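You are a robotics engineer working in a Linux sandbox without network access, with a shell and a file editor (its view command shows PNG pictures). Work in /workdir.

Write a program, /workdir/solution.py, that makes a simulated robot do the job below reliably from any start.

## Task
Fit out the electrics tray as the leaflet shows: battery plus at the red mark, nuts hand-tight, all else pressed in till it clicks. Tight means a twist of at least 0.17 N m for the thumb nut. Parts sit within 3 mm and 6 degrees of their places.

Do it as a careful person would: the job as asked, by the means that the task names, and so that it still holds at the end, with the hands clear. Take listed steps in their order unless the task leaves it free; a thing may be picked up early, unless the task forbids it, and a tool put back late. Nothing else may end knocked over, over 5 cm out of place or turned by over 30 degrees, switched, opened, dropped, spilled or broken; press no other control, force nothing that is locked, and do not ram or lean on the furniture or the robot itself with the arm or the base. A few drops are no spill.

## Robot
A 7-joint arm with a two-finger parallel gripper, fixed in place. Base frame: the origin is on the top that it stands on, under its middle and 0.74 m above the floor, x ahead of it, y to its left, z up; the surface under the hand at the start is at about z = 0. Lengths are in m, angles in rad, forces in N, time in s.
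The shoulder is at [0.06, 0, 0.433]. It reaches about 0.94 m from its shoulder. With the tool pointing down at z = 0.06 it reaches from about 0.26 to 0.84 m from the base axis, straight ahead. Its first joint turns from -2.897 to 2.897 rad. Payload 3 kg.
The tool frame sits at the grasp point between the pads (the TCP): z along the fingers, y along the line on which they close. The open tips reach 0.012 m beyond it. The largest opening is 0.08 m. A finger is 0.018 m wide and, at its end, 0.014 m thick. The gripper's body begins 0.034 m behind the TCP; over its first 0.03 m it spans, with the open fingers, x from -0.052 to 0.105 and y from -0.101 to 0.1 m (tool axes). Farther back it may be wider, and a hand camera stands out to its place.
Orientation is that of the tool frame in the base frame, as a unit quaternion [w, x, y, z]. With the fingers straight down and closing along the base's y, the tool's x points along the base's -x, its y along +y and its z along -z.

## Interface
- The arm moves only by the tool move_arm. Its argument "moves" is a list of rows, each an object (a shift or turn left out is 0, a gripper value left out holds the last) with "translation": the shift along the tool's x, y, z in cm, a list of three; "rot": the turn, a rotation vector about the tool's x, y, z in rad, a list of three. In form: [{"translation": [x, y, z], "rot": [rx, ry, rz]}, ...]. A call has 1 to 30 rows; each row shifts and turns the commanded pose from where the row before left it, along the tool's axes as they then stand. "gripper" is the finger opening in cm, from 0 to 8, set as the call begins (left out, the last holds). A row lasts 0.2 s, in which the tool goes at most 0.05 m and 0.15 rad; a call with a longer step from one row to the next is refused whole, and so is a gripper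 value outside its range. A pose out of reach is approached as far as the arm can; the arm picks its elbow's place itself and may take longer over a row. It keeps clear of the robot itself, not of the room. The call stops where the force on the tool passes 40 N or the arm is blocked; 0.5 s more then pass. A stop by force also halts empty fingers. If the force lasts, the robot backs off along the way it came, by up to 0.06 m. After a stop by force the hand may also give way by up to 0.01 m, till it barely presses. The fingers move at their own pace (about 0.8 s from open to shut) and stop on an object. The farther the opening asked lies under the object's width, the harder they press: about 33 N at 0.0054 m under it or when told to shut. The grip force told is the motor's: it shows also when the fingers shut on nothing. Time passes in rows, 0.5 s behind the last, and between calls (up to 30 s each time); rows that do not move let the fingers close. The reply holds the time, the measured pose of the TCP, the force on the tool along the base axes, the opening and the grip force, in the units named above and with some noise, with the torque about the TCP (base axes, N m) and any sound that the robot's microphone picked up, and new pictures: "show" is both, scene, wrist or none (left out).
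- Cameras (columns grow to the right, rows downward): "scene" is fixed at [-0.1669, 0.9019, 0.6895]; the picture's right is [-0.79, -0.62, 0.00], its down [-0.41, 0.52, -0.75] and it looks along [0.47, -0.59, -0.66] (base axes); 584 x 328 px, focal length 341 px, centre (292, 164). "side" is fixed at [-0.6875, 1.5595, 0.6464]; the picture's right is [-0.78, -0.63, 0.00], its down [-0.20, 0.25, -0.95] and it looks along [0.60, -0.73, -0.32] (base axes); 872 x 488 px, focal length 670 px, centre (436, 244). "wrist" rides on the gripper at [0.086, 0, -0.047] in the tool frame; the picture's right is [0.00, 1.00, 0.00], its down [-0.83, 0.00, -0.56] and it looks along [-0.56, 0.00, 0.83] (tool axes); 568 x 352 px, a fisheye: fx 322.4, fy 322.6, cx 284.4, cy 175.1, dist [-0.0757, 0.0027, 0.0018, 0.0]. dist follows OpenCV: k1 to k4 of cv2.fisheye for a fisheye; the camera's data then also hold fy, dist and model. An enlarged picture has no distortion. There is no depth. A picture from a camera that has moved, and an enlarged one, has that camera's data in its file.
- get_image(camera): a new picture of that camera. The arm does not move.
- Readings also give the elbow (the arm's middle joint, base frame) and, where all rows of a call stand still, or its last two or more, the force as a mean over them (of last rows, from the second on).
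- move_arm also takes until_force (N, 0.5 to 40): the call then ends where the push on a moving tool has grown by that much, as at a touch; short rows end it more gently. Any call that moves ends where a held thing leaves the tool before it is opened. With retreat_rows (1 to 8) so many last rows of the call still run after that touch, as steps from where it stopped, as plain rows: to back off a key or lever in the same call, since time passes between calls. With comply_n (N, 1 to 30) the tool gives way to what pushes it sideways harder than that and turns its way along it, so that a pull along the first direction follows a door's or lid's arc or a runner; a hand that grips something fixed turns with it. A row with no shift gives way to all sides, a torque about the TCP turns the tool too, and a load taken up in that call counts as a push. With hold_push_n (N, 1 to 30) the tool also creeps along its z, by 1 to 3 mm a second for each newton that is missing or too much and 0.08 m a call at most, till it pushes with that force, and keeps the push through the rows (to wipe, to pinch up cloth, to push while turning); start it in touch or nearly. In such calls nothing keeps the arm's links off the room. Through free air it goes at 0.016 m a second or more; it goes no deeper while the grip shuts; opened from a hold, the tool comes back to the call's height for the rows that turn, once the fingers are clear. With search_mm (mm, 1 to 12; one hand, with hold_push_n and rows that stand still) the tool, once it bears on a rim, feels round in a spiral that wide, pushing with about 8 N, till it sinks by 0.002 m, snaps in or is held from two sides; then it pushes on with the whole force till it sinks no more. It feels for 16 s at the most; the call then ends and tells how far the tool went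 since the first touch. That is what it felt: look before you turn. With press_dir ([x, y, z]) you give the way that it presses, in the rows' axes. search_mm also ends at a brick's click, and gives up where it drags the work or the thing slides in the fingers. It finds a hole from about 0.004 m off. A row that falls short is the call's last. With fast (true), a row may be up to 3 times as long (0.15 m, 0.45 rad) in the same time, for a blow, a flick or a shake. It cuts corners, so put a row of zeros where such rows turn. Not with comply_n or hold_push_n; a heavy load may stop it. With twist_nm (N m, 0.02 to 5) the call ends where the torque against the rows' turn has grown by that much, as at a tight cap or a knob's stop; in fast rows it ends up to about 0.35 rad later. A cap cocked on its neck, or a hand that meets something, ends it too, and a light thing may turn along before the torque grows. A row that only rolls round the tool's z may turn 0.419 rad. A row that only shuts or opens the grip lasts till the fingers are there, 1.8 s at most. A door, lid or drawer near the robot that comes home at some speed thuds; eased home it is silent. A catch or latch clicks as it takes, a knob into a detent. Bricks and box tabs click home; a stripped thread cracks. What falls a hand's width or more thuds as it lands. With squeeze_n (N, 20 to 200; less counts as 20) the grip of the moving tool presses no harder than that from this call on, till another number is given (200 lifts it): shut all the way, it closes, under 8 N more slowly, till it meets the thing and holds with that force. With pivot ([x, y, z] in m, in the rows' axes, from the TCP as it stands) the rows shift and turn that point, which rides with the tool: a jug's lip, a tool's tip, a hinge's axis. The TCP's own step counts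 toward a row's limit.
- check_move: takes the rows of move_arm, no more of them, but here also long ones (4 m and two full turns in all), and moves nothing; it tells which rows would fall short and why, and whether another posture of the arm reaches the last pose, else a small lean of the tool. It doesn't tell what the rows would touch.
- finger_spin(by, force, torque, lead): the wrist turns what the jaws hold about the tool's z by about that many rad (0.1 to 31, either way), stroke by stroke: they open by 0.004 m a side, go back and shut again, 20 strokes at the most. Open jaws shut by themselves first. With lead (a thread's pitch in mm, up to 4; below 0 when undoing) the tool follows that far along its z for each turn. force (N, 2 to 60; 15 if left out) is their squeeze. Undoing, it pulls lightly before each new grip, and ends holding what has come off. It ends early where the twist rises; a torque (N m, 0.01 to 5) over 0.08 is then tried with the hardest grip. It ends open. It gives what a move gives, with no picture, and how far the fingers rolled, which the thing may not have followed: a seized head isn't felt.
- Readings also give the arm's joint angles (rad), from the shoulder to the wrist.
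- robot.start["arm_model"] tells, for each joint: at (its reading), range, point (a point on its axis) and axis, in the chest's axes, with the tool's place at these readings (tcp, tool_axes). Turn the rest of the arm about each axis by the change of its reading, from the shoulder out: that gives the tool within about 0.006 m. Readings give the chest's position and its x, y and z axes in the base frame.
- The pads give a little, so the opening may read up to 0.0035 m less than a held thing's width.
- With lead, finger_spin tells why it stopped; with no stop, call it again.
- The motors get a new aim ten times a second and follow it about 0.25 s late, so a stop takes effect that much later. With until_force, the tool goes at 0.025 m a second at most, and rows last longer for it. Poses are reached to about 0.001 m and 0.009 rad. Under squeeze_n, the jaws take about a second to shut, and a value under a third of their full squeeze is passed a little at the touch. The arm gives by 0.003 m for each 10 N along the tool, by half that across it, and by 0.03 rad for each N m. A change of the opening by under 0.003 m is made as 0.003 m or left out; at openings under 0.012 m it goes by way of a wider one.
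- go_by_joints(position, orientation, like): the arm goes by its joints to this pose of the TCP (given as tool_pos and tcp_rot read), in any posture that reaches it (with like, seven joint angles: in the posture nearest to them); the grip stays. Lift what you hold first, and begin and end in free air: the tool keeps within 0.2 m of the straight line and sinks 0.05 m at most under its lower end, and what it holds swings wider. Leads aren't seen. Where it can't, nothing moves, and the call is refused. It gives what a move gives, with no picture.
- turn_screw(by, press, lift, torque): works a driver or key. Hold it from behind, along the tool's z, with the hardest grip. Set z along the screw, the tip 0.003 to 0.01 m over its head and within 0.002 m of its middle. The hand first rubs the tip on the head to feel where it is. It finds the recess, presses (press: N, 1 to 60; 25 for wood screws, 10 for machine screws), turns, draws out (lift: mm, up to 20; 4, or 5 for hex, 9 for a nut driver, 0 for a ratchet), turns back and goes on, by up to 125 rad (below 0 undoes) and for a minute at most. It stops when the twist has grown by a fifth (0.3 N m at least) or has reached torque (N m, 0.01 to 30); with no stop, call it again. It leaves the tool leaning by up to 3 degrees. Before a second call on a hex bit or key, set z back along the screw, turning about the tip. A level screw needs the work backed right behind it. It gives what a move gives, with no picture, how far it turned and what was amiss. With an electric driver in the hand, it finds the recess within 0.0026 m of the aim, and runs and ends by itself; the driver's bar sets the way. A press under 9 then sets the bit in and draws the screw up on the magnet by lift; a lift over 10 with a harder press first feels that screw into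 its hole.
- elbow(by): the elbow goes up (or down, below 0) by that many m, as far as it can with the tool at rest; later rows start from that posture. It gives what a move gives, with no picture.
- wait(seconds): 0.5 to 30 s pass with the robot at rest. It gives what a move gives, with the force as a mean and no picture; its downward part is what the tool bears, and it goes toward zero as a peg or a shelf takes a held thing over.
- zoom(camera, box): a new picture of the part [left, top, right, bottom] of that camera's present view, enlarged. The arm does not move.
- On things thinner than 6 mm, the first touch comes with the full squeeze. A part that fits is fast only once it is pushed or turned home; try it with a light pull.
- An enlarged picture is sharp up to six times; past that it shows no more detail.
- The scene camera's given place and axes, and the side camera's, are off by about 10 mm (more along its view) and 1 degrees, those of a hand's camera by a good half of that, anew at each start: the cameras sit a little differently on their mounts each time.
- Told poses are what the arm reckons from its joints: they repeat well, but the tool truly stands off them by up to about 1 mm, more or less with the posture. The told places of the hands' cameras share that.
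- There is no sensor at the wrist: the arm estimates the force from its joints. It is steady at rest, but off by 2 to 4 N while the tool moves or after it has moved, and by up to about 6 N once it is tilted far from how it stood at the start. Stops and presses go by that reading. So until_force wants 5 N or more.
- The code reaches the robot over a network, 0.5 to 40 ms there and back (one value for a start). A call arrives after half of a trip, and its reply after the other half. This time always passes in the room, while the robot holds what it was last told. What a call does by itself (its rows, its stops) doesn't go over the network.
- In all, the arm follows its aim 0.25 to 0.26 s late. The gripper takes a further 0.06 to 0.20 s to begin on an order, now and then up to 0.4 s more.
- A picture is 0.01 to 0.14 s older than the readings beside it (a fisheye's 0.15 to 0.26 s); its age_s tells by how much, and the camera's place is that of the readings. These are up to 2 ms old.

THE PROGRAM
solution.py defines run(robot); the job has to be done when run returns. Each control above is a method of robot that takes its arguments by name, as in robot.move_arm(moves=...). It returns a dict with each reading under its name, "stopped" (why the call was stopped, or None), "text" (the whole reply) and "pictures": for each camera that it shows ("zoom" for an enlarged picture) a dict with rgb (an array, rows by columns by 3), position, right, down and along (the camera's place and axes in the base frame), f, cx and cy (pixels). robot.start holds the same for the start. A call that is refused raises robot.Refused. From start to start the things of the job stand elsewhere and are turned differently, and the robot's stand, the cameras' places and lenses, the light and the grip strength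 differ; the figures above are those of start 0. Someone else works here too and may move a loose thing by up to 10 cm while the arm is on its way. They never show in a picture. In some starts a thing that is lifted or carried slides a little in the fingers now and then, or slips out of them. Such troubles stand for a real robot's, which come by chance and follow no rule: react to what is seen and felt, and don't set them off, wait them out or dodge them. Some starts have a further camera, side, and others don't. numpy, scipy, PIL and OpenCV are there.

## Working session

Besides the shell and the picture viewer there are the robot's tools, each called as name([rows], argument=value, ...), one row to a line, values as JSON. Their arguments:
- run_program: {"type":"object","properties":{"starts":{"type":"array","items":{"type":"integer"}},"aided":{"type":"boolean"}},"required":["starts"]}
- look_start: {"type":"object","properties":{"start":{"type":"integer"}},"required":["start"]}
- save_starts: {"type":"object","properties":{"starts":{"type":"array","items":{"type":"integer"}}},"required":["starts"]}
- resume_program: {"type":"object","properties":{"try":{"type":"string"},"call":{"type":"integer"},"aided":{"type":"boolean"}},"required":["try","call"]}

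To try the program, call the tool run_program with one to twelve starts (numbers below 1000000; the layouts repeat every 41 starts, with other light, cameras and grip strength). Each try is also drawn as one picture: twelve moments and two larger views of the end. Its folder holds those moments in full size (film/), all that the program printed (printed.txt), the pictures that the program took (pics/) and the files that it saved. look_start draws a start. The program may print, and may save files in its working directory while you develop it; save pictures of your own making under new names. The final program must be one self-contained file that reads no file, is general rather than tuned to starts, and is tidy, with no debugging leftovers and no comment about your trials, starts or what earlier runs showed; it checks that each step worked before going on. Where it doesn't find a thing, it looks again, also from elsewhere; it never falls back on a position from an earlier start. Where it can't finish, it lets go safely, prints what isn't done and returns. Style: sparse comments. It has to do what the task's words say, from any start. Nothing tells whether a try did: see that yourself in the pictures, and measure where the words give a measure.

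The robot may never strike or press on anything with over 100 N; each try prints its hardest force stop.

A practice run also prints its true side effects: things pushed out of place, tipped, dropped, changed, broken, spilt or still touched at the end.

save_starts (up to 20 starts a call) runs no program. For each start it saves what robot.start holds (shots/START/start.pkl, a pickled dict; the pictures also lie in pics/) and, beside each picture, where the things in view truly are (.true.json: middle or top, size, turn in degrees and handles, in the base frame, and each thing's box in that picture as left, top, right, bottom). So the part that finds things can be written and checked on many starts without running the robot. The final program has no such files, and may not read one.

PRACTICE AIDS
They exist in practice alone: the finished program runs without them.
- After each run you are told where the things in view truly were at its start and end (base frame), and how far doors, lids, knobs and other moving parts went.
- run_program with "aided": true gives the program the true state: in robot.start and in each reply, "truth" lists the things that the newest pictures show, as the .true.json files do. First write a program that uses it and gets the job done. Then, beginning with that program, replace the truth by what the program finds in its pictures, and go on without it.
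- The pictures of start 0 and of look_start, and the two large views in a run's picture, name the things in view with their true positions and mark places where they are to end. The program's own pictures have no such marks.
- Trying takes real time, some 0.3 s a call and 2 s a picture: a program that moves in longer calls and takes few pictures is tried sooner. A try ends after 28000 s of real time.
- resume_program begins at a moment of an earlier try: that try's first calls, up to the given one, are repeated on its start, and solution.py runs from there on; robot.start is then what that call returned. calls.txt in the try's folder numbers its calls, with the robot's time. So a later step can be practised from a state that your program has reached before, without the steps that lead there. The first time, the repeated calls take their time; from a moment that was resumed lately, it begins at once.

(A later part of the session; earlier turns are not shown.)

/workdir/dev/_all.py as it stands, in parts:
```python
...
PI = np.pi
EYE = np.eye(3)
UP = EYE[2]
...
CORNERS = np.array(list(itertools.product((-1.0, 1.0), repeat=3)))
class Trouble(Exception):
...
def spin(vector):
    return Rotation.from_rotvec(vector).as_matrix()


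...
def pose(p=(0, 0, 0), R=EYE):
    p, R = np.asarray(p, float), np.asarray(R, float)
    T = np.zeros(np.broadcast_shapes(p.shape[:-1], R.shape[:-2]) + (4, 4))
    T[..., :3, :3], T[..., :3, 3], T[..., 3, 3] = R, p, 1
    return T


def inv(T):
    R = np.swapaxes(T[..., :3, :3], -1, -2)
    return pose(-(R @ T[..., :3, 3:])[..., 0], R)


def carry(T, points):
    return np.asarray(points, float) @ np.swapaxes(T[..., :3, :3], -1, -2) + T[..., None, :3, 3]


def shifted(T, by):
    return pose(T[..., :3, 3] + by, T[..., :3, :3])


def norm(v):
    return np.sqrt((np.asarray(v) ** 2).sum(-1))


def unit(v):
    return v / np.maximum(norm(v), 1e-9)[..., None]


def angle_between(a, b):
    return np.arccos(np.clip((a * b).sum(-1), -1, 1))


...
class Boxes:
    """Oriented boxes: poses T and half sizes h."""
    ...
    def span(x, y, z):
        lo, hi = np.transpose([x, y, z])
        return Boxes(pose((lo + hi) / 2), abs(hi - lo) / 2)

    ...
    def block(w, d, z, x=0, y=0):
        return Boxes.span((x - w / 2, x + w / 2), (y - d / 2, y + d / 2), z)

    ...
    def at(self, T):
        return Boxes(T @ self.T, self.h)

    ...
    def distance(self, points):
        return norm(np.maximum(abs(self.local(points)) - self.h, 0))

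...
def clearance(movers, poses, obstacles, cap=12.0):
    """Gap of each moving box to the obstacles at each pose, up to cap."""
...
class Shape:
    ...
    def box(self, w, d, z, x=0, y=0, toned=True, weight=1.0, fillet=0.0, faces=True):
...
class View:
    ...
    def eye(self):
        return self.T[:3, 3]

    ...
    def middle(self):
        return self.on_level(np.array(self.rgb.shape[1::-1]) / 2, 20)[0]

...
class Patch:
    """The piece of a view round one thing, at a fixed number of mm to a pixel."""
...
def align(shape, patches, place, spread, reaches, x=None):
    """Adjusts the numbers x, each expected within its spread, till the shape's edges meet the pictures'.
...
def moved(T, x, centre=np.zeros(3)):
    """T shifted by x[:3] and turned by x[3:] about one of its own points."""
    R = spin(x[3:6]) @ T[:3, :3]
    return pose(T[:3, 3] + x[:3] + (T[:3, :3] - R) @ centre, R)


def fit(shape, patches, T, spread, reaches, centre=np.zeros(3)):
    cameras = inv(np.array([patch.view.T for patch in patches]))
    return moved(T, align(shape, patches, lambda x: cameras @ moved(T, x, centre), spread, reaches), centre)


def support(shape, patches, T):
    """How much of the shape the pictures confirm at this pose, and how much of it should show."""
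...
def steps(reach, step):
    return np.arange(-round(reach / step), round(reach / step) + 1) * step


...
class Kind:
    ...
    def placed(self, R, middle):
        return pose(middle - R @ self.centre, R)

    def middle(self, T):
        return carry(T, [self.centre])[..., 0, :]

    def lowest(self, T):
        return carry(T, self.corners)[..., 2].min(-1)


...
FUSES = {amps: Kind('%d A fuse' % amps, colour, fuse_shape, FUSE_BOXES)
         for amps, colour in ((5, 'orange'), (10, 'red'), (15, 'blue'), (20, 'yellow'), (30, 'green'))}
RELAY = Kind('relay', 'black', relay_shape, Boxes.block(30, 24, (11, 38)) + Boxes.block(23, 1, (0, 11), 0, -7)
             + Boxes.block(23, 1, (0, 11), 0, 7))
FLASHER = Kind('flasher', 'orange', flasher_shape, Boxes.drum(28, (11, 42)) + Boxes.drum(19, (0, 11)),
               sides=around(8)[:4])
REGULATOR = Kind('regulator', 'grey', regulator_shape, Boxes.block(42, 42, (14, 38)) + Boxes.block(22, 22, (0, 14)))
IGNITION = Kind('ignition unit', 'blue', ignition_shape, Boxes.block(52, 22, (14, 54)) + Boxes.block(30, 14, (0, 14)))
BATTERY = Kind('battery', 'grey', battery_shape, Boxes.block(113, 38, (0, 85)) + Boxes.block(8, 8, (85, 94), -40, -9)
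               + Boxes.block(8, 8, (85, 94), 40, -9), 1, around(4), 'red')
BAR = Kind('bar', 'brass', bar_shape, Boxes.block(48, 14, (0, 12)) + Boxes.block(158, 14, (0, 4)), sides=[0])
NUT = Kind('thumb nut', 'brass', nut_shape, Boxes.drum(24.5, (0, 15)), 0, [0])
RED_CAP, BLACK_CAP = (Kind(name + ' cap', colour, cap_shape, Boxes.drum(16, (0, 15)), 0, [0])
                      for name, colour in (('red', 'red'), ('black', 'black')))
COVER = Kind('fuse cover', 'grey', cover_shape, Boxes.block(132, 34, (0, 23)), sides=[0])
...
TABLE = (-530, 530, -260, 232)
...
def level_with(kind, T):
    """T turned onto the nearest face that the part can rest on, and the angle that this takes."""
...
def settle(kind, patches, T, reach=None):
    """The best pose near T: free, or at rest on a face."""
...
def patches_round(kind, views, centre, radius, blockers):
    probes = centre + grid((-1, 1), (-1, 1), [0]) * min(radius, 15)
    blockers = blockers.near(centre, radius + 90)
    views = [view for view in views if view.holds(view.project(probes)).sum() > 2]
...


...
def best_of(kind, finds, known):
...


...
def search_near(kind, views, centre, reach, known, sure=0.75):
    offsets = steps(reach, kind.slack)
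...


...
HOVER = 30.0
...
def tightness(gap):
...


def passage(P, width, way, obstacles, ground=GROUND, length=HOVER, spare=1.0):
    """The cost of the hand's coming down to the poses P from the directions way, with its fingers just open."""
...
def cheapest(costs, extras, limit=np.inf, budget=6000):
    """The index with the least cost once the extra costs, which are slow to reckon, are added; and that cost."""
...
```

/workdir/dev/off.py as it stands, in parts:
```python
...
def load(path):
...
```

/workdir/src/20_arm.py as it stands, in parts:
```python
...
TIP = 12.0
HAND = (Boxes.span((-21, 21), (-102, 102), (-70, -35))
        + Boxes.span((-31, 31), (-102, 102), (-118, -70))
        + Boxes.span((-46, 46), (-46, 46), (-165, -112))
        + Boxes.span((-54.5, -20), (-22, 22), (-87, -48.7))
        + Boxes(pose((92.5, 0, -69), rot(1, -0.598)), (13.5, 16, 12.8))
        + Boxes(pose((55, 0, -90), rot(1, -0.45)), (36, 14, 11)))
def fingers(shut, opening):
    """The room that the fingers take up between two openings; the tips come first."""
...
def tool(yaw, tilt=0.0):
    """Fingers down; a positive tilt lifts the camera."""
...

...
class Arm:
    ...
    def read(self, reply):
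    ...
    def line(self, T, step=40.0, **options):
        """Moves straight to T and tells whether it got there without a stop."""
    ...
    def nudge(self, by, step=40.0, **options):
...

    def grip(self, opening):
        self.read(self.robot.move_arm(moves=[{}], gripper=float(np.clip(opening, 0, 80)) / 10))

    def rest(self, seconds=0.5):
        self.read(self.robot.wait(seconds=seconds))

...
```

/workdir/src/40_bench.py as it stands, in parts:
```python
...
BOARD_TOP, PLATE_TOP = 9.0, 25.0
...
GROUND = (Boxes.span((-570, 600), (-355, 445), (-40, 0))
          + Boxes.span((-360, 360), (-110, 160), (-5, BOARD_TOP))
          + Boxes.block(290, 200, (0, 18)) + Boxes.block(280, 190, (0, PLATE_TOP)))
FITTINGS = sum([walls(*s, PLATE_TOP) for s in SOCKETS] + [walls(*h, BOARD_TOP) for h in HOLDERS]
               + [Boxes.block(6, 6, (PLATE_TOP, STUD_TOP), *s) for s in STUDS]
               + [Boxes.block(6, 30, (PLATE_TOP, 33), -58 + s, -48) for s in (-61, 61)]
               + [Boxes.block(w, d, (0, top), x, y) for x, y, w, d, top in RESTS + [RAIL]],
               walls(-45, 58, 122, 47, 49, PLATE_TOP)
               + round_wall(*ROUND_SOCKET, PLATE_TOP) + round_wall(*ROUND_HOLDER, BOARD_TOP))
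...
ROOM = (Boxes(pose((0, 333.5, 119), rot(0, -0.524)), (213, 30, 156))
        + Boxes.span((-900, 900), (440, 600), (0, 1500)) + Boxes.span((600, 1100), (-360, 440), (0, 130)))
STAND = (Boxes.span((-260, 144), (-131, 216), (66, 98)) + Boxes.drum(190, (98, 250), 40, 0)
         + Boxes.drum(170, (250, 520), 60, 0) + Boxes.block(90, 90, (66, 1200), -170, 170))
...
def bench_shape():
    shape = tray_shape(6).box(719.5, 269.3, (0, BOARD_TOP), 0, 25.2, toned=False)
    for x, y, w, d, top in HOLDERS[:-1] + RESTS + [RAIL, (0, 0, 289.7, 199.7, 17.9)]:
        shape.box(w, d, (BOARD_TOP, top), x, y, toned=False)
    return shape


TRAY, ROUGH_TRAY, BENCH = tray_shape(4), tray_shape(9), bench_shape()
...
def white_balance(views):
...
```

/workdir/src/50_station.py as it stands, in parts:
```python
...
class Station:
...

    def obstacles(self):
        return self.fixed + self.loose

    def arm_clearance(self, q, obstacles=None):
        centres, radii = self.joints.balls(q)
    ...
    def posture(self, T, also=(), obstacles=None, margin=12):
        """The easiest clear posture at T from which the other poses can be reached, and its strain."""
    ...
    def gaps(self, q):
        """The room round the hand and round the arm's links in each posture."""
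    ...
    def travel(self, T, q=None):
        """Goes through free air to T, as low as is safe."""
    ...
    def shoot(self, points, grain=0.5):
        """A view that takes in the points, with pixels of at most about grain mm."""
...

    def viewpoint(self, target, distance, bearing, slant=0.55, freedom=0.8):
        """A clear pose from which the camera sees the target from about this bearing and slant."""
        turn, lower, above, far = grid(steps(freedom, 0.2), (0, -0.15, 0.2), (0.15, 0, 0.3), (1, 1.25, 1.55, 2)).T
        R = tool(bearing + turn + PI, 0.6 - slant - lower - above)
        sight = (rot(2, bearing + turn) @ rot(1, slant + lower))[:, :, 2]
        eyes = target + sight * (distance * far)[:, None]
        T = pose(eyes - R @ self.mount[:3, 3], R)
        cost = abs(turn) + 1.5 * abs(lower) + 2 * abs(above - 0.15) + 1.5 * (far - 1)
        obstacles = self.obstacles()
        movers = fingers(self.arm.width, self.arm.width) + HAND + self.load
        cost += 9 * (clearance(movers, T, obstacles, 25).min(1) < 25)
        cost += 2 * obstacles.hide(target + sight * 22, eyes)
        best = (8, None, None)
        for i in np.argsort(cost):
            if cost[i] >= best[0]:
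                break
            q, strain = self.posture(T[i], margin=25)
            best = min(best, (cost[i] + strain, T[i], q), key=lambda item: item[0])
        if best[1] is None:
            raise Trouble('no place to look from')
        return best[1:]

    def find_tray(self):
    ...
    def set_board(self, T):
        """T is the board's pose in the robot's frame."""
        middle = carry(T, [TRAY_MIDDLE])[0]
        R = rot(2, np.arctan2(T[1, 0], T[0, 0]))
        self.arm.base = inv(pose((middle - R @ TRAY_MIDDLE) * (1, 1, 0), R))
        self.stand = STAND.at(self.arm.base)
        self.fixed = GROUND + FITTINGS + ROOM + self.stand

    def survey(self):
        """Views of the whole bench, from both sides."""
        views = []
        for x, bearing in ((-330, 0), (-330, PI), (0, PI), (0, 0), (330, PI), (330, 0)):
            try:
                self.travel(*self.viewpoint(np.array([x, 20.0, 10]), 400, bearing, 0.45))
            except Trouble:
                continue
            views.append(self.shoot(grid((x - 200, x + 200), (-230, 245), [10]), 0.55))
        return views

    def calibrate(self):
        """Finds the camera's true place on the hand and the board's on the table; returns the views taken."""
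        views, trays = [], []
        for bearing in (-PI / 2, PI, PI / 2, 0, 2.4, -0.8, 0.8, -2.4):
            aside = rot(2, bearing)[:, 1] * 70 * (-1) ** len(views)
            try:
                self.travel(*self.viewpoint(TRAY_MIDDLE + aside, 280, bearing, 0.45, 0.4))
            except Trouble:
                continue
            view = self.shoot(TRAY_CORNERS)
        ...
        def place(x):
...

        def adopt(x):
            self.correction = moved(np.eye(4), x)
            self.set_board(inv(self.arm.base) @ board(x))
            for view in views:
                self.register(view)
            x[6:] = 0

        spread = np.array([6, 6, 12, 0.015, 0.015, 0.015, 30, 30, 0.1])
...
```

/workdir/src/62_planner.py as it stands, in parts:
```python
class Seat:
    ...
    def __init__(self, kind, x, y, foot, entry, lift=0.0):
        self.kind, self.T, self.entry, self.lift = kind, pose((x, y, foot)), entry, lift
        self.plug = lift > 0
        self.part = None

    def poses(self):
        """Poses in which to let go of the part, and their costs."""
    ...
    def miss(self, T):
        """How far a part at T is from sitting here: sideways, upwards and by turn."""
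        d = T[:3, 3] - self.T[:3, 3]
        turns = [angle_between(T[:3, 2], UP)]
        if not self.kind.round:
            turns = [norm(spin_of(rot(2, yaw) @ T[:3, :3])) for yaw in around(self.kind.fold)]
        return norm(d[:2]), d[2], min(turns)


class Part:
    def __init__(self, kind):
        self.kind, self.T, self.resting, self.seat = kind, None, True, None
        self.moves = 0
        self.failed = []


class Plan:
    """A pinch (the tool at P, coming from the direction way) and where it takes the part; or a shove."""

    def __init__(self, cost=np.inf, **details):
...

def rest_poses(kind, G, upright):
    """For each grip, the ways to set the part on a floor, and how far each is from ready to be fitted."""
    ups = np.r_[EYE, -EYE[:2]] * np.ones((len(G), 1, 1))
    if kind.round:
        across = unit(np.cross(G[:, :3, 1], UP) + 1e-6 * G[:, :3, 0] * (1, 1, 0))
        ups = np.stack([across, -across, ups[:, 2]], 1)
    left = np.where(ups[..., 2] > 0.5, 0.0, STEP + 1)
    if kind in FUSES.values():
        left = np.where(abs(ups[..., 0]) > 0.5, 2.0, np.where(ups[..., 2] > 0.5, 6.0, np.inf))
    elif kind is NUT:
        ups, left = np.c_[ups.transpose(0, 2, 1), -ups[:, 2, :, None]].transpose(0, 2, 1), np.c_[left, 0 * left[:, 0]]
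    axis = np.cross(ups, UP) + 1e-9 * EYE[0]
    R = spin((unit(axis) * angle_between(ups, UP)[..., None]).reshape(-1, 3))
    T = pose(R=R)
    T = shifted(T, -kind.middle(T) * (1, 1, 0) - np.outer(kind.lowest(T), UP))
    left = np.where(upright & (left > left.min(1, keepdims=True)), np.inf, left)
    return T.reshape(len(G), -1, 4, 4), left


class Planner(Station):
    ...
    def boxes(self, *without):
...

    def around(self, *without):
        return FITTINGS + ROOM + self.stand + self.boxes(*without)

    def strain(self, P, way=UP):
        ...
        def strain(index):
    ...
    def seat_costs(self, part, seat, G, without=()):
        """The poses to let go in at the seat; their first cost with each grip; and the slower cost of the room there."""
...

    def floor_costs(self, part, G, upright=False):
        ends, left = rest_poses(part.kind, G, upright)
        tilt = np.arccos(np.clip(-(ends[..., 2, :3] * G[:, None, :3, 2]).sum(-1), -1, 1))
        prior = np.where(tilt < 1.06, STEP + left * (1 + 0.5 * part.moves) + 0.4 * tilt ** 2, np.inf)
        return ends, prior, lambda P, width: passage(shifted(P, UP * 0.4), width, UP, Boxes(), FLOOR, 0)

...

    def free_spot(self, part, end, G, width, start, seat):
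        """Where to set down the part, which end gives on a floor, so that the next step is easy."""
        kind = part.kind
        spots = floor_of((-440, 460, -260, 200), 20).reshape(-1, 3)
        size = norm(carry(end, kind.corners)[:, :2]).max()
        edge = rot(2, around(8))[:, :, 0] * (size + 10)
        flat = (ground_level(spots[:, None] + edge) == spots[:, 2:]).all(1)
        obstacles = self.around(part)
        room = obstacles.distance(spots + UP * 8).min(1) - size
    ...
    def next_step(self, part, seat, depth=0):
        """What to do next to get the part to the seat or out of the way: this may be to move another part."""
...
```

```bash
cd /workdir/dev; cat s1.txt s2.txt | cut -c1-900
```

```text
1 34s 30 30 A f +0>+0@-120,-180L:6.5 +50>-34^4:5.0 | 20 A f +0>+0@-80,-140U:10.3 +0>+0:0.9 | 10 A f ~+6>+6@-100,-200L:13.7 +45>-39^6:4.5 | 15 A f +15>+15@-100,-140L:6.7 +45>-39^6:4.6 | 10 A f push[-1. 24.]:12.4 -5>-5@-100,-200L:6.2 +45>-45^6:4.6 | 5 A fu +0>+0@-100,-140L:6.9 +45>-45^6:4.6 | fuse c push[92. -3.]:11.7 -8>-8:4.4 (10s) | relay +0>+0@-100,-160L:8.3 +53>-37@-120,-160U:4.7 +0>+0:0.6 | relay +0>+0:0.8 | flashe +0>+0:0.9 | regula -38>+48@440,180U:4.5 +0>+0:0.6 | igniti +0>+0:0.5 | batter +0>+0:1.9 | bar +0>+0:0.9 | thumb +0>+0:0.5 | thumb +0>+0:0.5 | red ca +0>+0:0.9 | black -8>-8@-120,-140U:3.8 +0>+0:0.9
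3 31s 29 30 A f [relay]-30>+60@440,180U:14.8 ~+6>-6@-80,-140L:10.0 +0>+0@-120,-180L:6.8 +50>-34^4:5.0 | 20 A f +0>+0:1.2 | 10 A f [regulat]+0>+0@-100,-160U:8.1 -5>-5@-120,-260L:6.3 +45>-39^6:4.4 | 15 A f +40>-38^6:5.7 | 10 A f ~+6>+6@-60,-260L:13.5 +45>-39^6:4.4 | 5 A fu +5>+5@-140,-260L:8.1 +45>-39^6:4.5 | fuse c push[-44.  -0.]:12.4 -23>-23:5.7 (11s) | relay -30>+60@-140,-260U:5.6 +0>+0:0.6 | relay +0>+0:0.5 | flashe +0>+0:0.7 | regula +0>+0:0.5 | igniti +0>+0@-160,-160L:8.5 -30>+60@-120,-160U:4.8 +0>+0:0.5 | batter +0>+0:1.9 | bar +0>+0:0.9 | thumb +0>+0:0.5 | thumb +0>+0:0.5 | red ca +0>+0:0.9 | black +0>+0:0.9
5 28s 26 30 A f -30>+1@-120,-180L:6.8 +50>-34^4:4.9 | 20 A f ~+0>+0@-20,-140L:9.6 +45>-39^6:4.6 | 10 A f +0>+0@-120,-180L:6.5 -30>+54^6:6.4 | 15 A f +0>+0:1.3 | 10 A f +5>+1:1.2 | 5 A fu +5>+5@-140,-140L:6.7 +45>-39^6:4.6 | fuse c push[-46.   0.]:12.0 -23>-23:5.3 (13s) | relay -30>+60@-100,-140U:6.3 +0>+0:0.6 | relay +0>+0:0.7 | flashe -30>+60@440,180U:4.4 +0>+0:0.5 | regula +0>+0:0.5 | igniti +0>+0:0.5 | batter +0>+0:1.9 | bar +0>+0:0.9 | thumb +0>+0:0.5 | thumb +0>+0:0.5 | red ca +30>+30@-140,-140U:4.0 +0>+0:0.9 | black +0>+0:0.9
7 16s 26 30 A f +5>+5@-20,-140L:6.2 +50>-34^4:5.1 | 20 A f +4>-2@-80,-140L:6.0 +45>-39^6:4.7 | 10 A f -5>-5@-120,-180L:6.5 +45>-39^6:4.4 | 15 A f +15>+7:1.8 | 10 A f -5>-5@-80,-140L:8.3 +45>-45^6:4.5 | 5 A fu +5>+5@-100,-140L:6.5 +45>-45^6:4.4 | fuse c +30>+23:6.1 | relay +0>+0@-100,-160L:8.5 +53>-37@-100,-160U:4.5 +0>+0:0.6 | relay +0>+0:0.7 | flashe +0>+0:0.7 | regula +0>+0:0.5 | igniti +15>+15:2.3 | batter +0>+0:1.9 | bar +0>+0:0.9 | thumb +0>+0:0.5 | thumb +0>+0:0.5 | red ca +8>+8@-120,-140U:3.8 +0>+0:0.9 | black +0>+0:0.9
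2 19s 25 30 A f ~+0>+0@-120,-180L:10.8 +50>-34^4:5.0 | 20 A f +5>+5@-80,-140L:8.4 +45>-39^6:4.7 | 10 A f +5>+5@-80,-140L:6.2 +45>-39^6:4.7 | 15 A f STUCK | 10 A f ~+0>+0@-80,-140L:9.9 +45>-45^6:4.5 | 5 A fu +45>-45^6:4.4 | fuse c +0>+0:1.4 | relay +0>+0@-100,-160L:8.5 +53>-37@-100,-160U:4.5 +0>+0:0.6 | relay +0>+0:0.7 | flashe -15>+57@440,180U:4.6 +0>+0:0.5 | regula +0>+0:0.5 | igniti +0>+0:0.5 | batter +0>+0:1.9 | bar +0>+0:0.9 | thumb +0>+0:0.5 | thumb +0>+0:0.5 | red ca +53>-34@-140,-260L:9.3 +53>-37:5.7 | black +0>+0:0.9
4 42s 30 30 A f +15>+15@-80,-140L:6.8 +50>-34^4:5.0 | 20 A f push[ -8. -10.]:15.8 +40>+40@-100,-240L:9.6 +45>-39^6:4.8 | 10 A f ~+0>+0@-100,-140L:9.4 +45>-45^6:4.4 | 15 A f +5>+5@-140,-180L:7.4 +45>-45^6:4.4 | 10 A f ~+0>+0@-40,-140L:9.6 +45>-45^6:4.5 | 5 A fu ~+0>+0@-100,-140L:10.0 +50>-40^6:4.7 | fuse c push[-86.  -4.]:15.4 +30>+30:6.3 (20s) | relay +23>+23@-120,-160L:9.0 +53>-37@-120,-160U:4.5 +0>+0:0.6 | relay +0>+0:0.8 | flashe -8>-8@440,180L:7.8 +53>-37:4.4 | regula +0>+0:0.7 | igniti +0>+0@-100,-160L:7.8 +53>-37:4.4 | batter +0>+0:1.9 | bar +0>+0:0.9 | thumb +0>+0:0.5 | thumb +0>+0:0.5 | red ca +0>+0:0.9 | black +0>+0:0.9
```

```bash
cd /workdir; python3 - <<'E'
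import re
p='src/20_arm.py'; s=open(p).read()
s=s.replace('''    def grip(self, opening):''','''    def trim(self, T):
        """Takes out what the arm stands off T sideways; returns the offset that it now aims by."""
        miss = (T[:3, 3] - self.T[:3, 3]) * (1, 1, 0)
        if not 0.45 < norm(miss) < 3:
            return np.zeros(3)
        self.line(shifted(T, 0.7 * miss))
        return 0.7 * miss

    def feel(self, T, force=6.0, step=1.5):
        """Moves to T till something is in the way; returns how far it is left short."""
        for _ in range(4):
            before = self.T[:3, 3]
            if self.line(T, step, until_force=force):
                return 0.0
            short = norm(T[:3, 3] - self.T[:3, 3])
            if short < 2.5 or norm(self.T[:3, 3] - before) < 1.2 or not self.stopped:
                break
        return short

    def grip(self, opening):''')
s=s.replace('''    def rest(self, seconds=0.5):''','''    def twirl(self, angle, torque):
        """Screws down what is between the fingers; returns how far they rolled and whether the torque was reached."""
        reply = self.robot.finger_spin(by=angle, torque=torque, lead=1)
        self.read(reply)
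        self.aim = self.told
        return reply['fingers rolled'], 'the twist at the wrist rose' in self.text

    def rest(self, seconds=0.5):''')
open(p,'w').write(s)

p='src/40_bench.py'; s=open(p).read()
s=s.replace('''        shape.box(w, d, (BOARD_TOP, top), x, y, toned=False)
    return shape''','''        shape.box(w, d, (BOARD_TOP, top), x, y, toned=False)
    return shape''')
open(p,'w').write(s)

p='src/50_station.py'; s=open(p).read()
s=s.replace('''        self.stand = STAND.at(self.arm.base)
''','''        self.nominal = self.arm.base
        self.stand = STAND.at(self.arm.base)
''')
s=s.replace('''    def viewpoint(self, target''','''    def relate(self, view, blockers=Boxes()):
        """Sets the view right by the bench's edges in it; returns the correction."""
        patch = Patch(view, view.middle(), 600, 'bright', blockers=blockers)
        drift = inv(fit(BENCH, [patch], np.eye(4), [0.8] * 3 + [0.002] * 3, (2, 1.5, 1, 0.7), view.middle()))
        view.T, view.blockers = drift @ view.T, view.blockers.at(drift)
        return drift

    def viewpoint(self, target''')
s=s.replace('''    def survey(self):
        """Views of the whole bench, from both sides."""
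        views = []
        for x, bearing in ((-330, 0), (-330, PI), (0, PI), (0, 0), (330, PI), (330, 0)):
            try:
                self.travel(*self.viewpoint(np.array([x, 20.0, 10]), 400, bearing, 0.45))''','''    def survey(self, turn=0.0):
        """Views of the whole bench, from both sides."""
        views = []
        for x, bearing in ((-330, 0), (-330, PI), (0, PI), (0, 0), (330, PI), (330, 0)):
            try:
                self.travel(*self.viewpoint(np.array([x, 20.0, 10]), 400, bearing + turn, 0.45))''')
s=s.replace('''        adopt(x)
        views += self.survey()
        patches = [Patch(view, view.middle(), 600, 'bright') for view in views]
        adopt(align(BENCH, patches, place, spread, (5, 4, 3, 2, 1.5, 1, 0.7), x))
        return views''','''        adopt(x)
        self.gains = white_balance(views)
        survey = self.survey()
        views += survey
        patches = [Patch(view, view.middle(), 600, 'bright') for view in views]
        adopt(align(BENCH, patches, place, spread, (5, 4, 3, 2, 1.5, 1, 0.7), x))
        return survey''')
s=s.replace('''returns the views taken."""''','''returns a survey."""''')
open(p,'w').write(s)

p='src/62_planner.py'; s=open(p).read()
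s=s.replace('''class Part:
    def __init__(self, kind):
        self.kind, self.T, self.resting, self.seat = kind, None, True, None
        self.moves = 0
        self.failed = []
''','''class Part:
    """T is None while the part is lost or held. A sure part can be reached for without a closer look."""

    def __init__(self, kind):
        self.kind, self.T, self.sure, self.seat = kind, None, False, None
        self.last = None
        self.moves = 0
        self.failed = []
        self.mirages = Boxes()
''')
s=s.replace('''def rest_poses(kind, G, upright):''','''def rest_poses(kind, G):''')
s=s.replace('''    left = np.where(upright & (left > left.min(1, keepdims=True)), np.inf, left)
''','')
s=s.replace('''    def floor_costs(self, part, G, upright=False):
        ends, left = rest_poses(part.kind, G, upright)''','''    def floor_costs(self, part, G):
        ends, left = rest_poses(part.kind, G)''')
s=s.replace('''    def around(self, *without):''','''    def obstacles(self):
        return self.fixed + self.loose + self.boxes()

    def around(self, *without):''')
s=s.replace('''    def free_spot(self, part''','''    def ending(self, part, G, width, seat):
        """Where to take a part that is held with the grip G: to the seat, or onto a floor."""
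        best = Plan()
        for goal in [seat, None][not seat:]:
            ends, prior, room = self.seat_costs(part, seat, G[None]) if goal else self.floor_costs(part, G[None])
            P = ends[0] @ G
            prior = prior[0] + (0.1 * norm(P[:, :3, 0] - self.arm.T[:3, 0]) if goal else 0)
            i, cost = cheapest(prior, [lambda i: room(P[i], np.full(len(i), width)),
                                       lambda i: self.strain(P[i]) if goal else 3.0], best.cost)
            if i is not None:
                best = Plan(cost, end=ends[0, i], seat=goal)
        return best

    def free_spot(self, part''')
open(p,'w').write(s)
E
cat > src/70_lookout.py <<'E'


# ---------------------------------------------------------------- keeping track of the parts

STOCK = ([BATTERY, COVER, IGNITION, FLASHER, REGULATOR, RELAY, RELAY, BAR, NUT, NUT, RED_CAP, BLACK_CAP]
         + [FUSES[amps] for amps in (30, 15, 10, 10, 20, 5)])
ANYWHERE = Boxes.span((-500, 500), (-200, 230), (0, 115))
LEAFLET = Boxes(ROOM.T[0], ROOM.h[0] - (0, 22, 0))


def difference(kind, A, B):
    """How far apart two poses of a part put its corners."""
    return norm(carry(A, kind.corners)[:, None] - carry(B, kind.corners)).min(1).max()


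class Lookout(Planner):
    def look(self, points, grain=0.3):
        """A view of the points; the arm's frame is set right by it."""
        self.arm.base = self.nominal
        view = self.shoot(points, grain)
        self.arm.base = self.relate(view, self.boxes() + self.load.at(self.arm.T)) @ self.nominal
        return view

    def look_from(self, bearing, centre, distance, points, grain=0.3):
        try:
            self.travel(*self.viewpoint(centre, distance, bearing))
        except Trouble:
            return []
        return [self.look(points, grain)]

    def bearings(self):
        present = np.arctan2(self.arm.T[1, 0], self.arm.T[0, 0])
        roomy = 1 if self.arm.q[6] > -0.8 else -1
        return present + roomy * np.array([0, 2.1, 4.2, 1.0])

    def note(self, part, find, sure):
        part.T, part.last, part.sure = find.T, part.kind.middle(find.T), sure

    def seek(self, part, views, region):
        find = search(part.kind, views, region, self.boxes() + part.mirages, LEAFLET + self.stand)
        if find and find.share > 0.42:
            self.note(part, find, find.share > 0.72 and find.resting)

    def take_stock(self, views):
        for view in views:
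            self.relate(view, self.boxes())
        for part in self.parts:
            if part.T is None:
                self.seek(part, views, TABLE)

    def hunt(self, part):
        """Looks for a lost part round its last place, then everywhere."""
        try:
            if part.last is not None:
                x, y, _ = centre = part.last
                part.last = None
                self.loose = Boxes.block(260, 260, (0, 30 + 2 * part.kind.radius), x, y)
                points, views = centre + CORNERS * (140, 140, 0), []
                for bearing in self.bearings():
                    views += self.look_from(bearing, centre, 300, points, 0.45) if len(views) < 2 else []
                self.seek(part, views, (x - 135, x + 135, y - 135, min(y + 135, 260)))
            if part.T is None:
                self.loose, self.arm.base = ANYWHERE, self.nominal
                self.surveys += 1
                self.take_stock(self.survey(0.7 * (-1) ** self.surveys))
        finally:
            self.loose = Boxes()
        if part.T is None:
            part.mirages = Boxes()
            raise Trouble('the %s was not found' % part.kind.name)

    def refit(self, part, views, T, reach=None):
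        kind = part.kind
        patches = patches_round(kind, views, kind.middle(T), kind.radius + 6, FITTINGS + self.boxes(part))
        return settle(kind, patches, T, reach) if patches else None

    def locate(self, part, views, reach, good=0.75):
        """The part near the place where it is thought to be."""
        kind, known = part.kind, self.boxes(part)
        find = self.refit(part, views, part.T)
        if not find or find.share < good:
            find = best_of(kind, [find, search_near(kind, views, kind.middle(part.T), reach, known)], known)
        return find

    def inspect(self, part):
        """Looks closely at a part from several sides; one that is not there counts as lost."""
        kind, centre, views, find = part.kind, part.kind.middle(part.T), [], None
        points = centre + CORNERS * (kind.radius + 22) * (1, 1, 0.5)
        for bearing in self.bearings():
            views += self.look_from(bearing, centre, 130 + 1.7 * kind.radius, points, 0.3 + kind.radius / 600)
            if len(views) > 1:
                find = self.locate(part, views, 14, 0.85)
                if len(views) > 2 or not find or not 0.4 < find.share < 0.7:
                    break
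        if not find or find.share < 0.5:
            part.mirages += Boxes(pose(centre), (0.1, 0.1, 0.1)) if not part.last is centre else Boxes()
            part.T, part.sure = None, False
            return
        self.note(part, find, True)
        for other in self.parts:
            if other is not part and other.T is not None and not other.seat:
                if other.kind.boxes.at(other.T).distance(centre).min() < kind.radius + 25:
                    find = self.refit(other, views, other.T)
                    if find and find.share > 0.65:
                        self.note(other, find, other.sure)

    def in_hand(self, view, part, G, loose=False):
        """The grip on a held part as the view shows it, and the share of the part that bears it out."""
        kind, hand, held = part.kind, self.arm.T, inv(G)
        patch = Patch(view, kind.middle(hand @ held), kind.radius + 16, kind.colour, 0.25, accent=kind.accent)
        to_camera = inv(view.T) @ hand
        spread = np.array([1.2, 0.6, 1.5, 0.01, 0.06, 0.01]) * (1 + 2 * loose)

        def attempt(slide, turn, reaches):
            start = moved(np.eye(4), np.r_[slide, 0, turn, 0]) @ held
            x = align(kind.shape, [patch], lambda x: [to_camera @ moved(np.eye(4), x) @ start], spread, reaches)
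            found = moved(np.eye(4), x) @ start
            good, due = support(kind.shape, [patch], hand @ found)
            doubt = 0.012 * difference(kind, found, held)
            return good / max(due, 1.5 * kind.radius) - doubt, found

        share, found = attempt(np.zeros(3), 0, (2, 1.5, 1, 0.7))
        if share < 0.7:
            slides = [np.zeros(3)] + [d * far for d in (-hand[2, :3] * (1, 0, 1), EYE[0], -EYE[0]) for far in (3, 6)]
            other = max((attempt(slide, turn, (2.5, 1.5, 1, 0.7)) for slide in slides for turn in steps(0.4, 0.2)),
                        key=lambda item: item[0])
            if other[0] > share + 0.06:
                share, found = other
        return (inv(found) if share > 0.4 else G), share
E
cat > src/80_fitter.py <<'E'


# ---------------------------------------------------------------- handling the parts

PRESS = 24.0
TIGHT = 0.27


def flush(kind, G):
    """The grip once the closing fingers have turned the part onto its faces."""
    held = inv(G)
    R = held[:3, :3]
    faces = np.r_[R.T, -R.T]
    if kind.round:
        across = unit(EYE[1] - R[:, 2] * R[1, 2])
        faces = np.array([R[:, 2], -R[:, 2], across])
    face = faces[faces[:, 1].argmax()]
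    held = moved(held, np.r_[0, 0, 0, unit(np.cross(face, EYE[1])) * angle_between(face, EYE[1])], kind.centre)
    reach = carry(held, kind.corners)[:, 1]
    return inv(shifted(held, -EYE[1] * (reach.max() + reach.min()) / 2))


def breadth(kind, G):
    return np.ptp(carry(inv(G), kind.corners)[:, 1])


class Fitter(Lookout):
    def __init__(self, robot):
        super().__init__(robot)
        self.parts = [Part(kind) for kind in STOCK]
        self.seats = seats()
        self.held = None
        self.surveys = 0

    def opening(self, P, width, way, obstacles, length=HOVER):
        """How far to open the fingers round a part: as wide as the room beside it bears."""
        least = passage(P[None], width, way, obstacles, length=length)[0]
        for spare in (6, 4.5, 3.2, 2.2, 1.5):
            if passage(P[None], width, way, obstacles, length=length, spare=spare)[0] <= max(least + 0.1, tightness(spare)):
                break
        return min(width + 2 * spare, 80)

    def hover(self, P, way=UP, height=HOVER, extra=0.0):
        """Goes to where the tool can come straight down on P from, or up to extra higher; returns the lower place."""
        A = shifted(P, way * height)
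        for more in (extra, extra / 2, 0) if extra else [0]:
            L = shifted(A, UP * more)
            q = self.posture(P, [A, L], self.fixed)[0]
            if q is not None and (not more or min(self.gaps(q[None])) > 8):
                close = norm(L[:3, 3] - self.arm.T[:3, 3]) < 25 and abs(q - self.arm.q).max() < 0.3
                if not close:
                    self.travel(L, q)
                elif not self.arm.line(L, 10):
                    raise Trouble('the arm was stopped on its way')
                return A
        raise Trouble('a place is out of reach')

    def descend(self, P, way=UP, near=5.0, past=0.0):
        """Comes down on P, the last part slowly; returns how far it is left short."""
        stop = shifted(P, way * near)
        if self.arm.feel(stop, 7, 4) > 1.5:
            return norm(P[:3, 3] - self.arm.T[:3, 3])
        return self.arm.feel(shifted(P, self.arm.trim(stop) - way * past), 5.5, 1.0) - past

    def withdraw(self, way=UP, far=HOVER):
        self.arm.aim = self.arm.told
        self.arm.nudge(way * far, 8)

    def sighted(self, part):
        """Looks at the part once more from where the hand is; tells whether it lies as thought."""
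        kind, T = part.kind, part.T
        view = self.look(kind.middle(T) + CORNERS * (kind.radius + 20) * (1, 1, 0.4), 0.3 + kind.radius / 400)
        find = self.refit(part, [view], T)
        part.sure = bool(find and find.share > 0.55 and difference(kind, find.T, T) < 4 + kind.radius / 20)
        if part.sure:
            self.note(part, find, True)
        return part.sure

    def pick(self, plan):
        part, kind, arm = plan.part, plan.part.kind, self.arm
        obstacles = self.around(part)
        arm.grip(self.opening(plan.P, plan.width, plan.way, obstacles))
        self.hover(plan.P, plan.way, extra=0.7 * kind.radius)
        before = part.T
        if not self.sighted(part):
            return False
        turn = part.T[:3, :3] @ before[:3, :3].T
        if kind.round:
            turn = spin(np.cross(before[:3, 2], part.T[:3, 2]))
            part.T = kind.placed(turn @ before[:3, :3], kind.middle(part.T))
        P = part.T @ plan.G
        costs = passage(np.array([plan.P, P]), plan.width, plan.way, obstacles)
        if costs[1] > costs[0] + 2.5:
            part.failed += [plan.P] * int(difference(kind, part.T, before) < 0.7)
            return False
        part.failed.append(P)
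        part.sure = False
        arm.line(shifted(P, plan.way * HOVER), 10)
        short = self.descend(P, plan.way)
        if short > 2.2:
            self.withdraw(plan.way, HOVER - min(short, 20))
            raise Trouble('the fingers met something beside the ' + kind.name)
        if short:
            arm.nudge(UP * 0.4)
        opening, G = arm.width, inv(part.T) @ pose(arm.T[:3, 3], arm.T[:3, :3])
        arm.grip(0)
        G = flush(kind, G)
        if not -4.2 < arm.width - breadth(kind, G) < 2 + 4 * (not plan.flush) or arm.width < 0.9:
            arm.grip(opening)
            self.withdraw(plan.way)
            raise Trouble('the fingers missed the ' + kind.name)
        self.held, part.G, part.T, self.load = part, G, None, kind.boxes.at(inv(G))
        arm.feel(shifted(arm.goal, plan.way * 12), 9 + 5 * (kind is BATTERY), 2)
        self.withdraw(plan.way, HOVER - 8)
        self.check_hold()
        part.failed = []
        return True

    def check_hold(self):
        part = self.held
        if self.arm.width < max(breadth(part.kind, part.G) - 6, 0.9):
            part.last = part.kind.middle(self.arm.T @ inv(part.G)) * (1, 1, 0) + UP * 15
            self.held, self.load = None, Boxes()
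            raise Trouble('the %s slipped from the fingers' % part.kind.name)

    def look_at_load(self, points=(), loose=False):
        part = self.held
        kind = part.kind
        self.check_hold()
        corners = carry(self.arm.T @ inv(part.G), kind.centre + (kind.corners - kind.centre) * 1.3)
        view = self.look(np.r_[corners, np.reshape(points, (-1, 3))], 0.28 + kind.radius / 600)
        part.G, share = self.in_hand(view, part, part.G, loose)
        self.load = kind.boxes.at(inv(part.G))
        return view

    def release(self, T):
        part, arm = self.held, self.arm
        arm.grip(self.opening(arm.T, max(breadth(part.kind, part.G), 6), UP, self.around(part)))
        self.held, self.load = None, Boxes()
        part.T, part.last, part.sure = T, part.kind.middle(T), True
        self.withdraw(far=HOVER + 0.5 * part.kind.radius)

    def set_down(self, end, seat):
        part, arm = self.held, self.arm
        T = self.free_spot(part, end, part.G, breadth(part.kind, part.G), arm.T[:3, 3], seat)
        self.hover(T @ part.G, height=20)
        self.look_at_load(T[:3, 3] + CORNERS * (20, 20, 0))
        P = T @ part.G
        if clearance(fingers(arm.width, arm.width + 12) + HAND, P, GROUND).min() < -0.5:
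            P = pose(P[:3, 3], arm.T[:3, :3])
            P = shifted(P, UP * (part.kind.lowest(T) - part.kind.lowest(P @ inv(part.G))))
        arm.line(shifted(P, UP * 20), 10)
        self.descend(P, near=4, past=2.5)
        self.check_hold()
        arm.nudge(UP * 0.3)
        part.moves += 1
        self.release(pose((arm.T @ inv(part.G))[:3, 3] * (1, 1, 0) + UP * T[2, 3], T[:3, :3]))

    def align_seat(self, seat, view):
        """A cap's seat goes with the battery."""
        if seat.kind in (RED_CAP, BLACK_CAP):
            battery = self.parts[0]
            patch = Patch(view, seat.T[:3, 3], 90, 'grey', 0.3, self.boxes(battery) + self.load.at(self.arm.T), 'red')
            T = fit(BATTERY.shape, [patch], battery.T, [0.8, 0.8, 0.3, 1e-5, 1e-5, 0.01], (2, 1.5, 1, 0.7))
            post = carry(T, [(-40 if seat.kind is RED_CAP else 40, -9, 0)])[0]
            seat.T[:2, 3] = post[:2]

    def insert(self, end, seat):
        """Puts the held part into its seat; tells whether the grip allowed that."""
        part, arm = self.held, self.arm
        kind, height = part.kind, seat.entry + 12 - end[2, 3]
        room = self.seat_costs(part, seat, part.G[None])[2]
        width = np.array([breadth(kind, part.G)])
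        planned = room((end @ part.G)[None], width)[0]
        self.hover(end @ part.G, height=height)
        before = seat.T[:3, 3].copy()
        view = self.look_at_load(before * (1, 1, 0) + UP * seat.entry + CORNERS * (kind.radius + 20) * (1, 1, 0))
        self.align_seat(seat, view)
        end = shifted(end, seat.T[:3, 3] - before)
        P = end @ part.G
        if room(P[None], width)[0] > min(planned + 2.5, 16):
            return False
        arm.line(shifted(P, UP * height), 10)
        arm.sounds.clear()
        home = end[2, 3] < seat.T[2, 3] + 0.1
        short = self.descend(P, near=height - 9, past=2.0 * home)
        self.check_hold()
        if short > (4.5 if seat.clicks and home else 2.0):
            self.search(P, seat)
        elif home and seat.clicks and not arm.sounds:
            arm.line(shifted(arm.goal, -UP * 11), 1.0, until_force=PRESS - 6)
        if home:
            arm.aim = arm.told
            arm.nudge(UP * 0.2)
        T = arm.T @ inv(part.G)
        if T[2, 3] > seat.entry - 1.5:
            self.withdraw(far=12)
            return False
        seat.clicked = any('snap' in sound or 'click' in sound for sound in arm.sounds)
        self.release(pose(T[:3, 3] if home else seat.T[:3, 3] + UP * 1.5, spin(np.cross(end[:3, 2], UP)) @ end[:3, :3]))
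        return True

    def search(self, P, seat):
        """Feels round for the way in."""
        arm = self.arm
        arm.aim = arm.told
        arm.line(arm.goal, hold_push_n=10, search_mm=3.5, press_dir=(-arm.T[2, :3]).tolist())

    def deliver(self, seat, plan=None):
        part = self.held
        for attempt in range(4):
            if not plan:
                plan = self.ending(part, part.G, breadth(part.kind, part.G), seat if attempt < 3 else None)
            if plan.cost == np.inf:
                plan = Plan(end=level_with(part.kind, self.arm.T @ inv(part.G))[0], seat=None)
                plan.end = shifted(plan.end, -part.kind.middle(plan.end) * (1, 1, 0) - UP * part.kind.lowest(plan.end))
            if not plan.seat:
                return self.set_down(plan.end, seat)
            if self.insert(plan.end, seat):
                return
            plan = None

    def push(self, plan):
        part, arm = plan.part, self.arm
        arm.grip(0)
        self.hover(plan.P, plan.way)
        before = part.kind.middle(part.T)
        part.failed.append(plan.P)
        part.sure = False
        if self.descend(plan.P, plan.way) > 2.5:
            self.withdraw(plan.way, 20)
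            raise Trouble('the fingers met something beside the ' + part.kind.name)
        arm.nudge(UP * 0.4 * arm.stopped)
        start = arm.T[:3, 3]
        arm.feel(shifted(arm.goal, plan.push), 10, 3)
        part.T = shifted(part.T, unit(plan.push) * max(norm(arm.T[:3, 3] - start) - 2.5, 0))
        part.last = part.kind.middle(part.T)
        arm.nudge(-unit(plan.push) * 3)
        self.withdraw(plan.way if passage(arm.T[None], 0, UP, self.around(part), spare=0)[0] > 3 else UP)

    def upright_over(self, point, width, part):
        """The easiest pose of the tool, fingers down, at a point."""
        P = pose(point, tool(around(24)))
        costs = 0.15 * norm(P[:, :3, 0] - self.arm.T[:3, 0]) + passage(P, width, UP, self.around(part), spare=0)
        best, _ = cheapest(costs, [lambda i: self.strain(P[i])])
        if best is None:
            raise Trouble('there is no room over the ' + part.kind.name)
        return P[best]

    def press(self, part, seat):
        """Presses a part home with shut fingers; tells whether it went all the way."""
        arm, kind = self.arm, part.kind
        top = seat.T[:3, 3] + UP * (kind.height + TIP)
        raised = max(carry(part.T, kind.corners)[:, 2].max() + TIP - top[2], 0)
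        arm.sounds.clear()
        P = self.upright_over(top, 0, part)
        arm.grip(0)
        self.hover(P, height=raised + 15)
        arm.line(shifted(P, UP * (raised + 3)), 5)
        for _ in range(2):
            arm.line(shifted(P, -UP * 10), 1.0, until_force=PRESS)
            left = arm.T[2, 3] - top[2]
            if left < 1.0 or arm.sounds:
                break
        seat.clicked |= any('snap' in sound or 'click' in sound for sound in arm.sounds)
        self.withdraw(far=HOVER + 0.5 * kind.radius)
        part.T = pose(seat.T[:3, 3] + UP * max(left, 0), spin(np.cross(part.T[:3, 2], UP)) @ part.T[:3, :3])
        return abs(left) < 1.5

    def screw(self, seat, angle, torque):
        """Turns a nut down its stud; returns how far, and whether it came to the torque."""
        part, arm = seat.part, self.arm
        P = self.upright_over(part.T[:3, 3] + UP * (6.5 + TIP), 33, part)
        arm.grip(34)
        self.hover(P, height=18)
        self.look(seat.T[:3, 3] + CORNERS * (45, 45, 0))
        if self.descend(P) > 2:
            self.withdraw(far=15)
            raise Trouble('the fingers met something beside a nut')
        height = arm.T[2, 3]
        rolled, tight = arm.twirl(angle, torque)
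        part.T = shifted(part.T, UP * (arm.T[2, 3] - height))
        self.withdraw()
        return rolled, tight

    def tighten(self, seats):
        """Runs both nuts down before either is made tight, so that the bar stays level."""
        for seat in seats:
            self.screw(seat, 31, 0.05)
        for seat in seats[::-1]:
            self.screw(seat, 15, 0.05)
        firm = 0
        for seat in seats * 4:
            rolled, tight = self.screw(seat, 15, TIGHT)
            firm = (firm + 1 if rolled < 1 else 1) * tight
            if firm == 2:
                return
        raise Trouble('the nuts did not come tight')

    def finish(self, part, seat):
        """Sees to a part that has entered its seat."""
        pressed = False
        if seat.clicks and not seat.clicked:
            pressed = self.press(part, seat)
            if not self.sighted(part):
                self.inspect(part)
        if part.T is not None and seat.has(part.T) and (seat.clicked or pressed or not seat.clicks):
            part.seat, seat.part = seat, part

    def advance(self, seat):
        """Takes one step towards filling the seat."""
        if self.held:
            return self.deliver(seat if self.held.kind is seat.kind else None)
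        parts = [part for part in self.parts if part.kind is seat.kind and not part.seat]
        part = min(parts, key=lambda p: 9e3 if p.T is None else norm(p.T[:3, 3] - seat.T[:3, 3]) + 150 * len(p.failed) - 400 * (p.moves > 0))
        if part.T is None:
            return self.hunt(part)
        if not part.sure:
            return self.inspect(part)
        if seat.takes(part.T) and seat.tries < 3:
            seat.tries += 1
            return self.finish(part, seat)
        plan = self.next_step(part, seat)
        if plan.cost == np.inf:
            part.sure = False
            raise Trouble('there is no way to take hold of the ' + part.kind.name)
        if not plan.part.sure:
            self.inspect(plan.part)
        elif plan.push is not None:
            self.push(plan)
        elif self.pick(plan):
            if not plan.flush:
                self.look_at_load(loose=True)
            self.deliver(seat if plan.part is part else None, plan if plan.flush else None)
            if part.T is not None and seat.takes(part.T):
                seat.tries = 0
                self.sighted(part)

    def fill(self, seat, setbacks=5):
        for _ in range(30):
            if seat.part or not setbacks:
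                break
            try:
                self.advance(seat)
            except (Trouble, self.robot.Refused) as trouble:
                print('Setback:', trouble)
                setbacks -= 1
                self.recover()

    def recover(self):
        if self.held:
            try:
                self.check_hold()
            except Trouble:
                pass
        if min(self.gaps(self.arm.q[None])) < 6:
            self.withdraw(far=20)

    def work(self):
        self.find_tray()
        self.loose = ANYWHERE
        self.take_stock(self.calibrate())
        self.loose = Boxes()
        for step in STEPS:
            seats = self.seats[step]
            for seat in seats + seats:
                self.fill(seat)
            if not all(seat.part for seat in seats):
                raise Trouble('a step could not be finished')
            if seats[0].kind is NUT:
                self.tighten(seats)


STEPS = [slice(a, b) for a, b in zip((0, 6, 7, 10, 12, 13, 14, 16), (6, 7, 10, 12, 13, 14, 16, 18))]
E
cat > src/90_run.py <<'E'


def run(robot):
    fitter = Fitter(robot)
    try:
        fitter.work()
    except (Trouble, robot.Refused) as trouble:
        print('Stopped:', trouble)
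    missing = [seat.kind.name for seat in fitter.seats if not seat.part]
    print('Not fitted: ' + ', '.join(missing) if missing else 'The tray is fitted out.')
    fitter.withdraw(far=80)
E
python3 - <<'E'
p='/workdir/src/62_planner.py'; s=open(p).read()
s=s.replace('''        self.plug = lift > 0
        self.part = None
''','''        self.plug = lift > 0
        self.clicks = kind not in (BATTERY, BAR, NUT)
        self.part, self.clicked, self.tries = None, False, 0
''')
s=s.replace('''        return norm(d[:2]), d[2], min(turns)
''','''        return norm(d[:2]), d[2], min(turns)

    def takes(self, T):
        """Whether a part at T has entered far enough to be pressed home."""
        aside, above, turn = self.miss(T)
        return aside < 3.5 and T[2, 3] < self.entry - 1 and turn < (0.35 if self.clicks else 0.08)

    def has(self, T):
        aside, above, turn = self.miss(T)
        return aside < 2.5 and above < 2 and turn < 0.1
''')
open(p,'w').write(s)
E
cat dev/s1.txt dev/s2.txt | grep -c . ; grep -h -o "^[0-9]* [0-9]*s\|[0-9a-zA-Z ]* [^|]*\(STUCK\|NOSPOT\)[^|]*" dev/s1.txt dev/s2.txt | tr '\n' ';'
```

```text
13
1 34s;3 31s;5 28s;7 16s;9 158s;11 73s; black STUCK (39s);13 15s;15 12s;17 11s;19 11s;21 23s;2 19s; 15 A f STUCK ;4 42s;
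```

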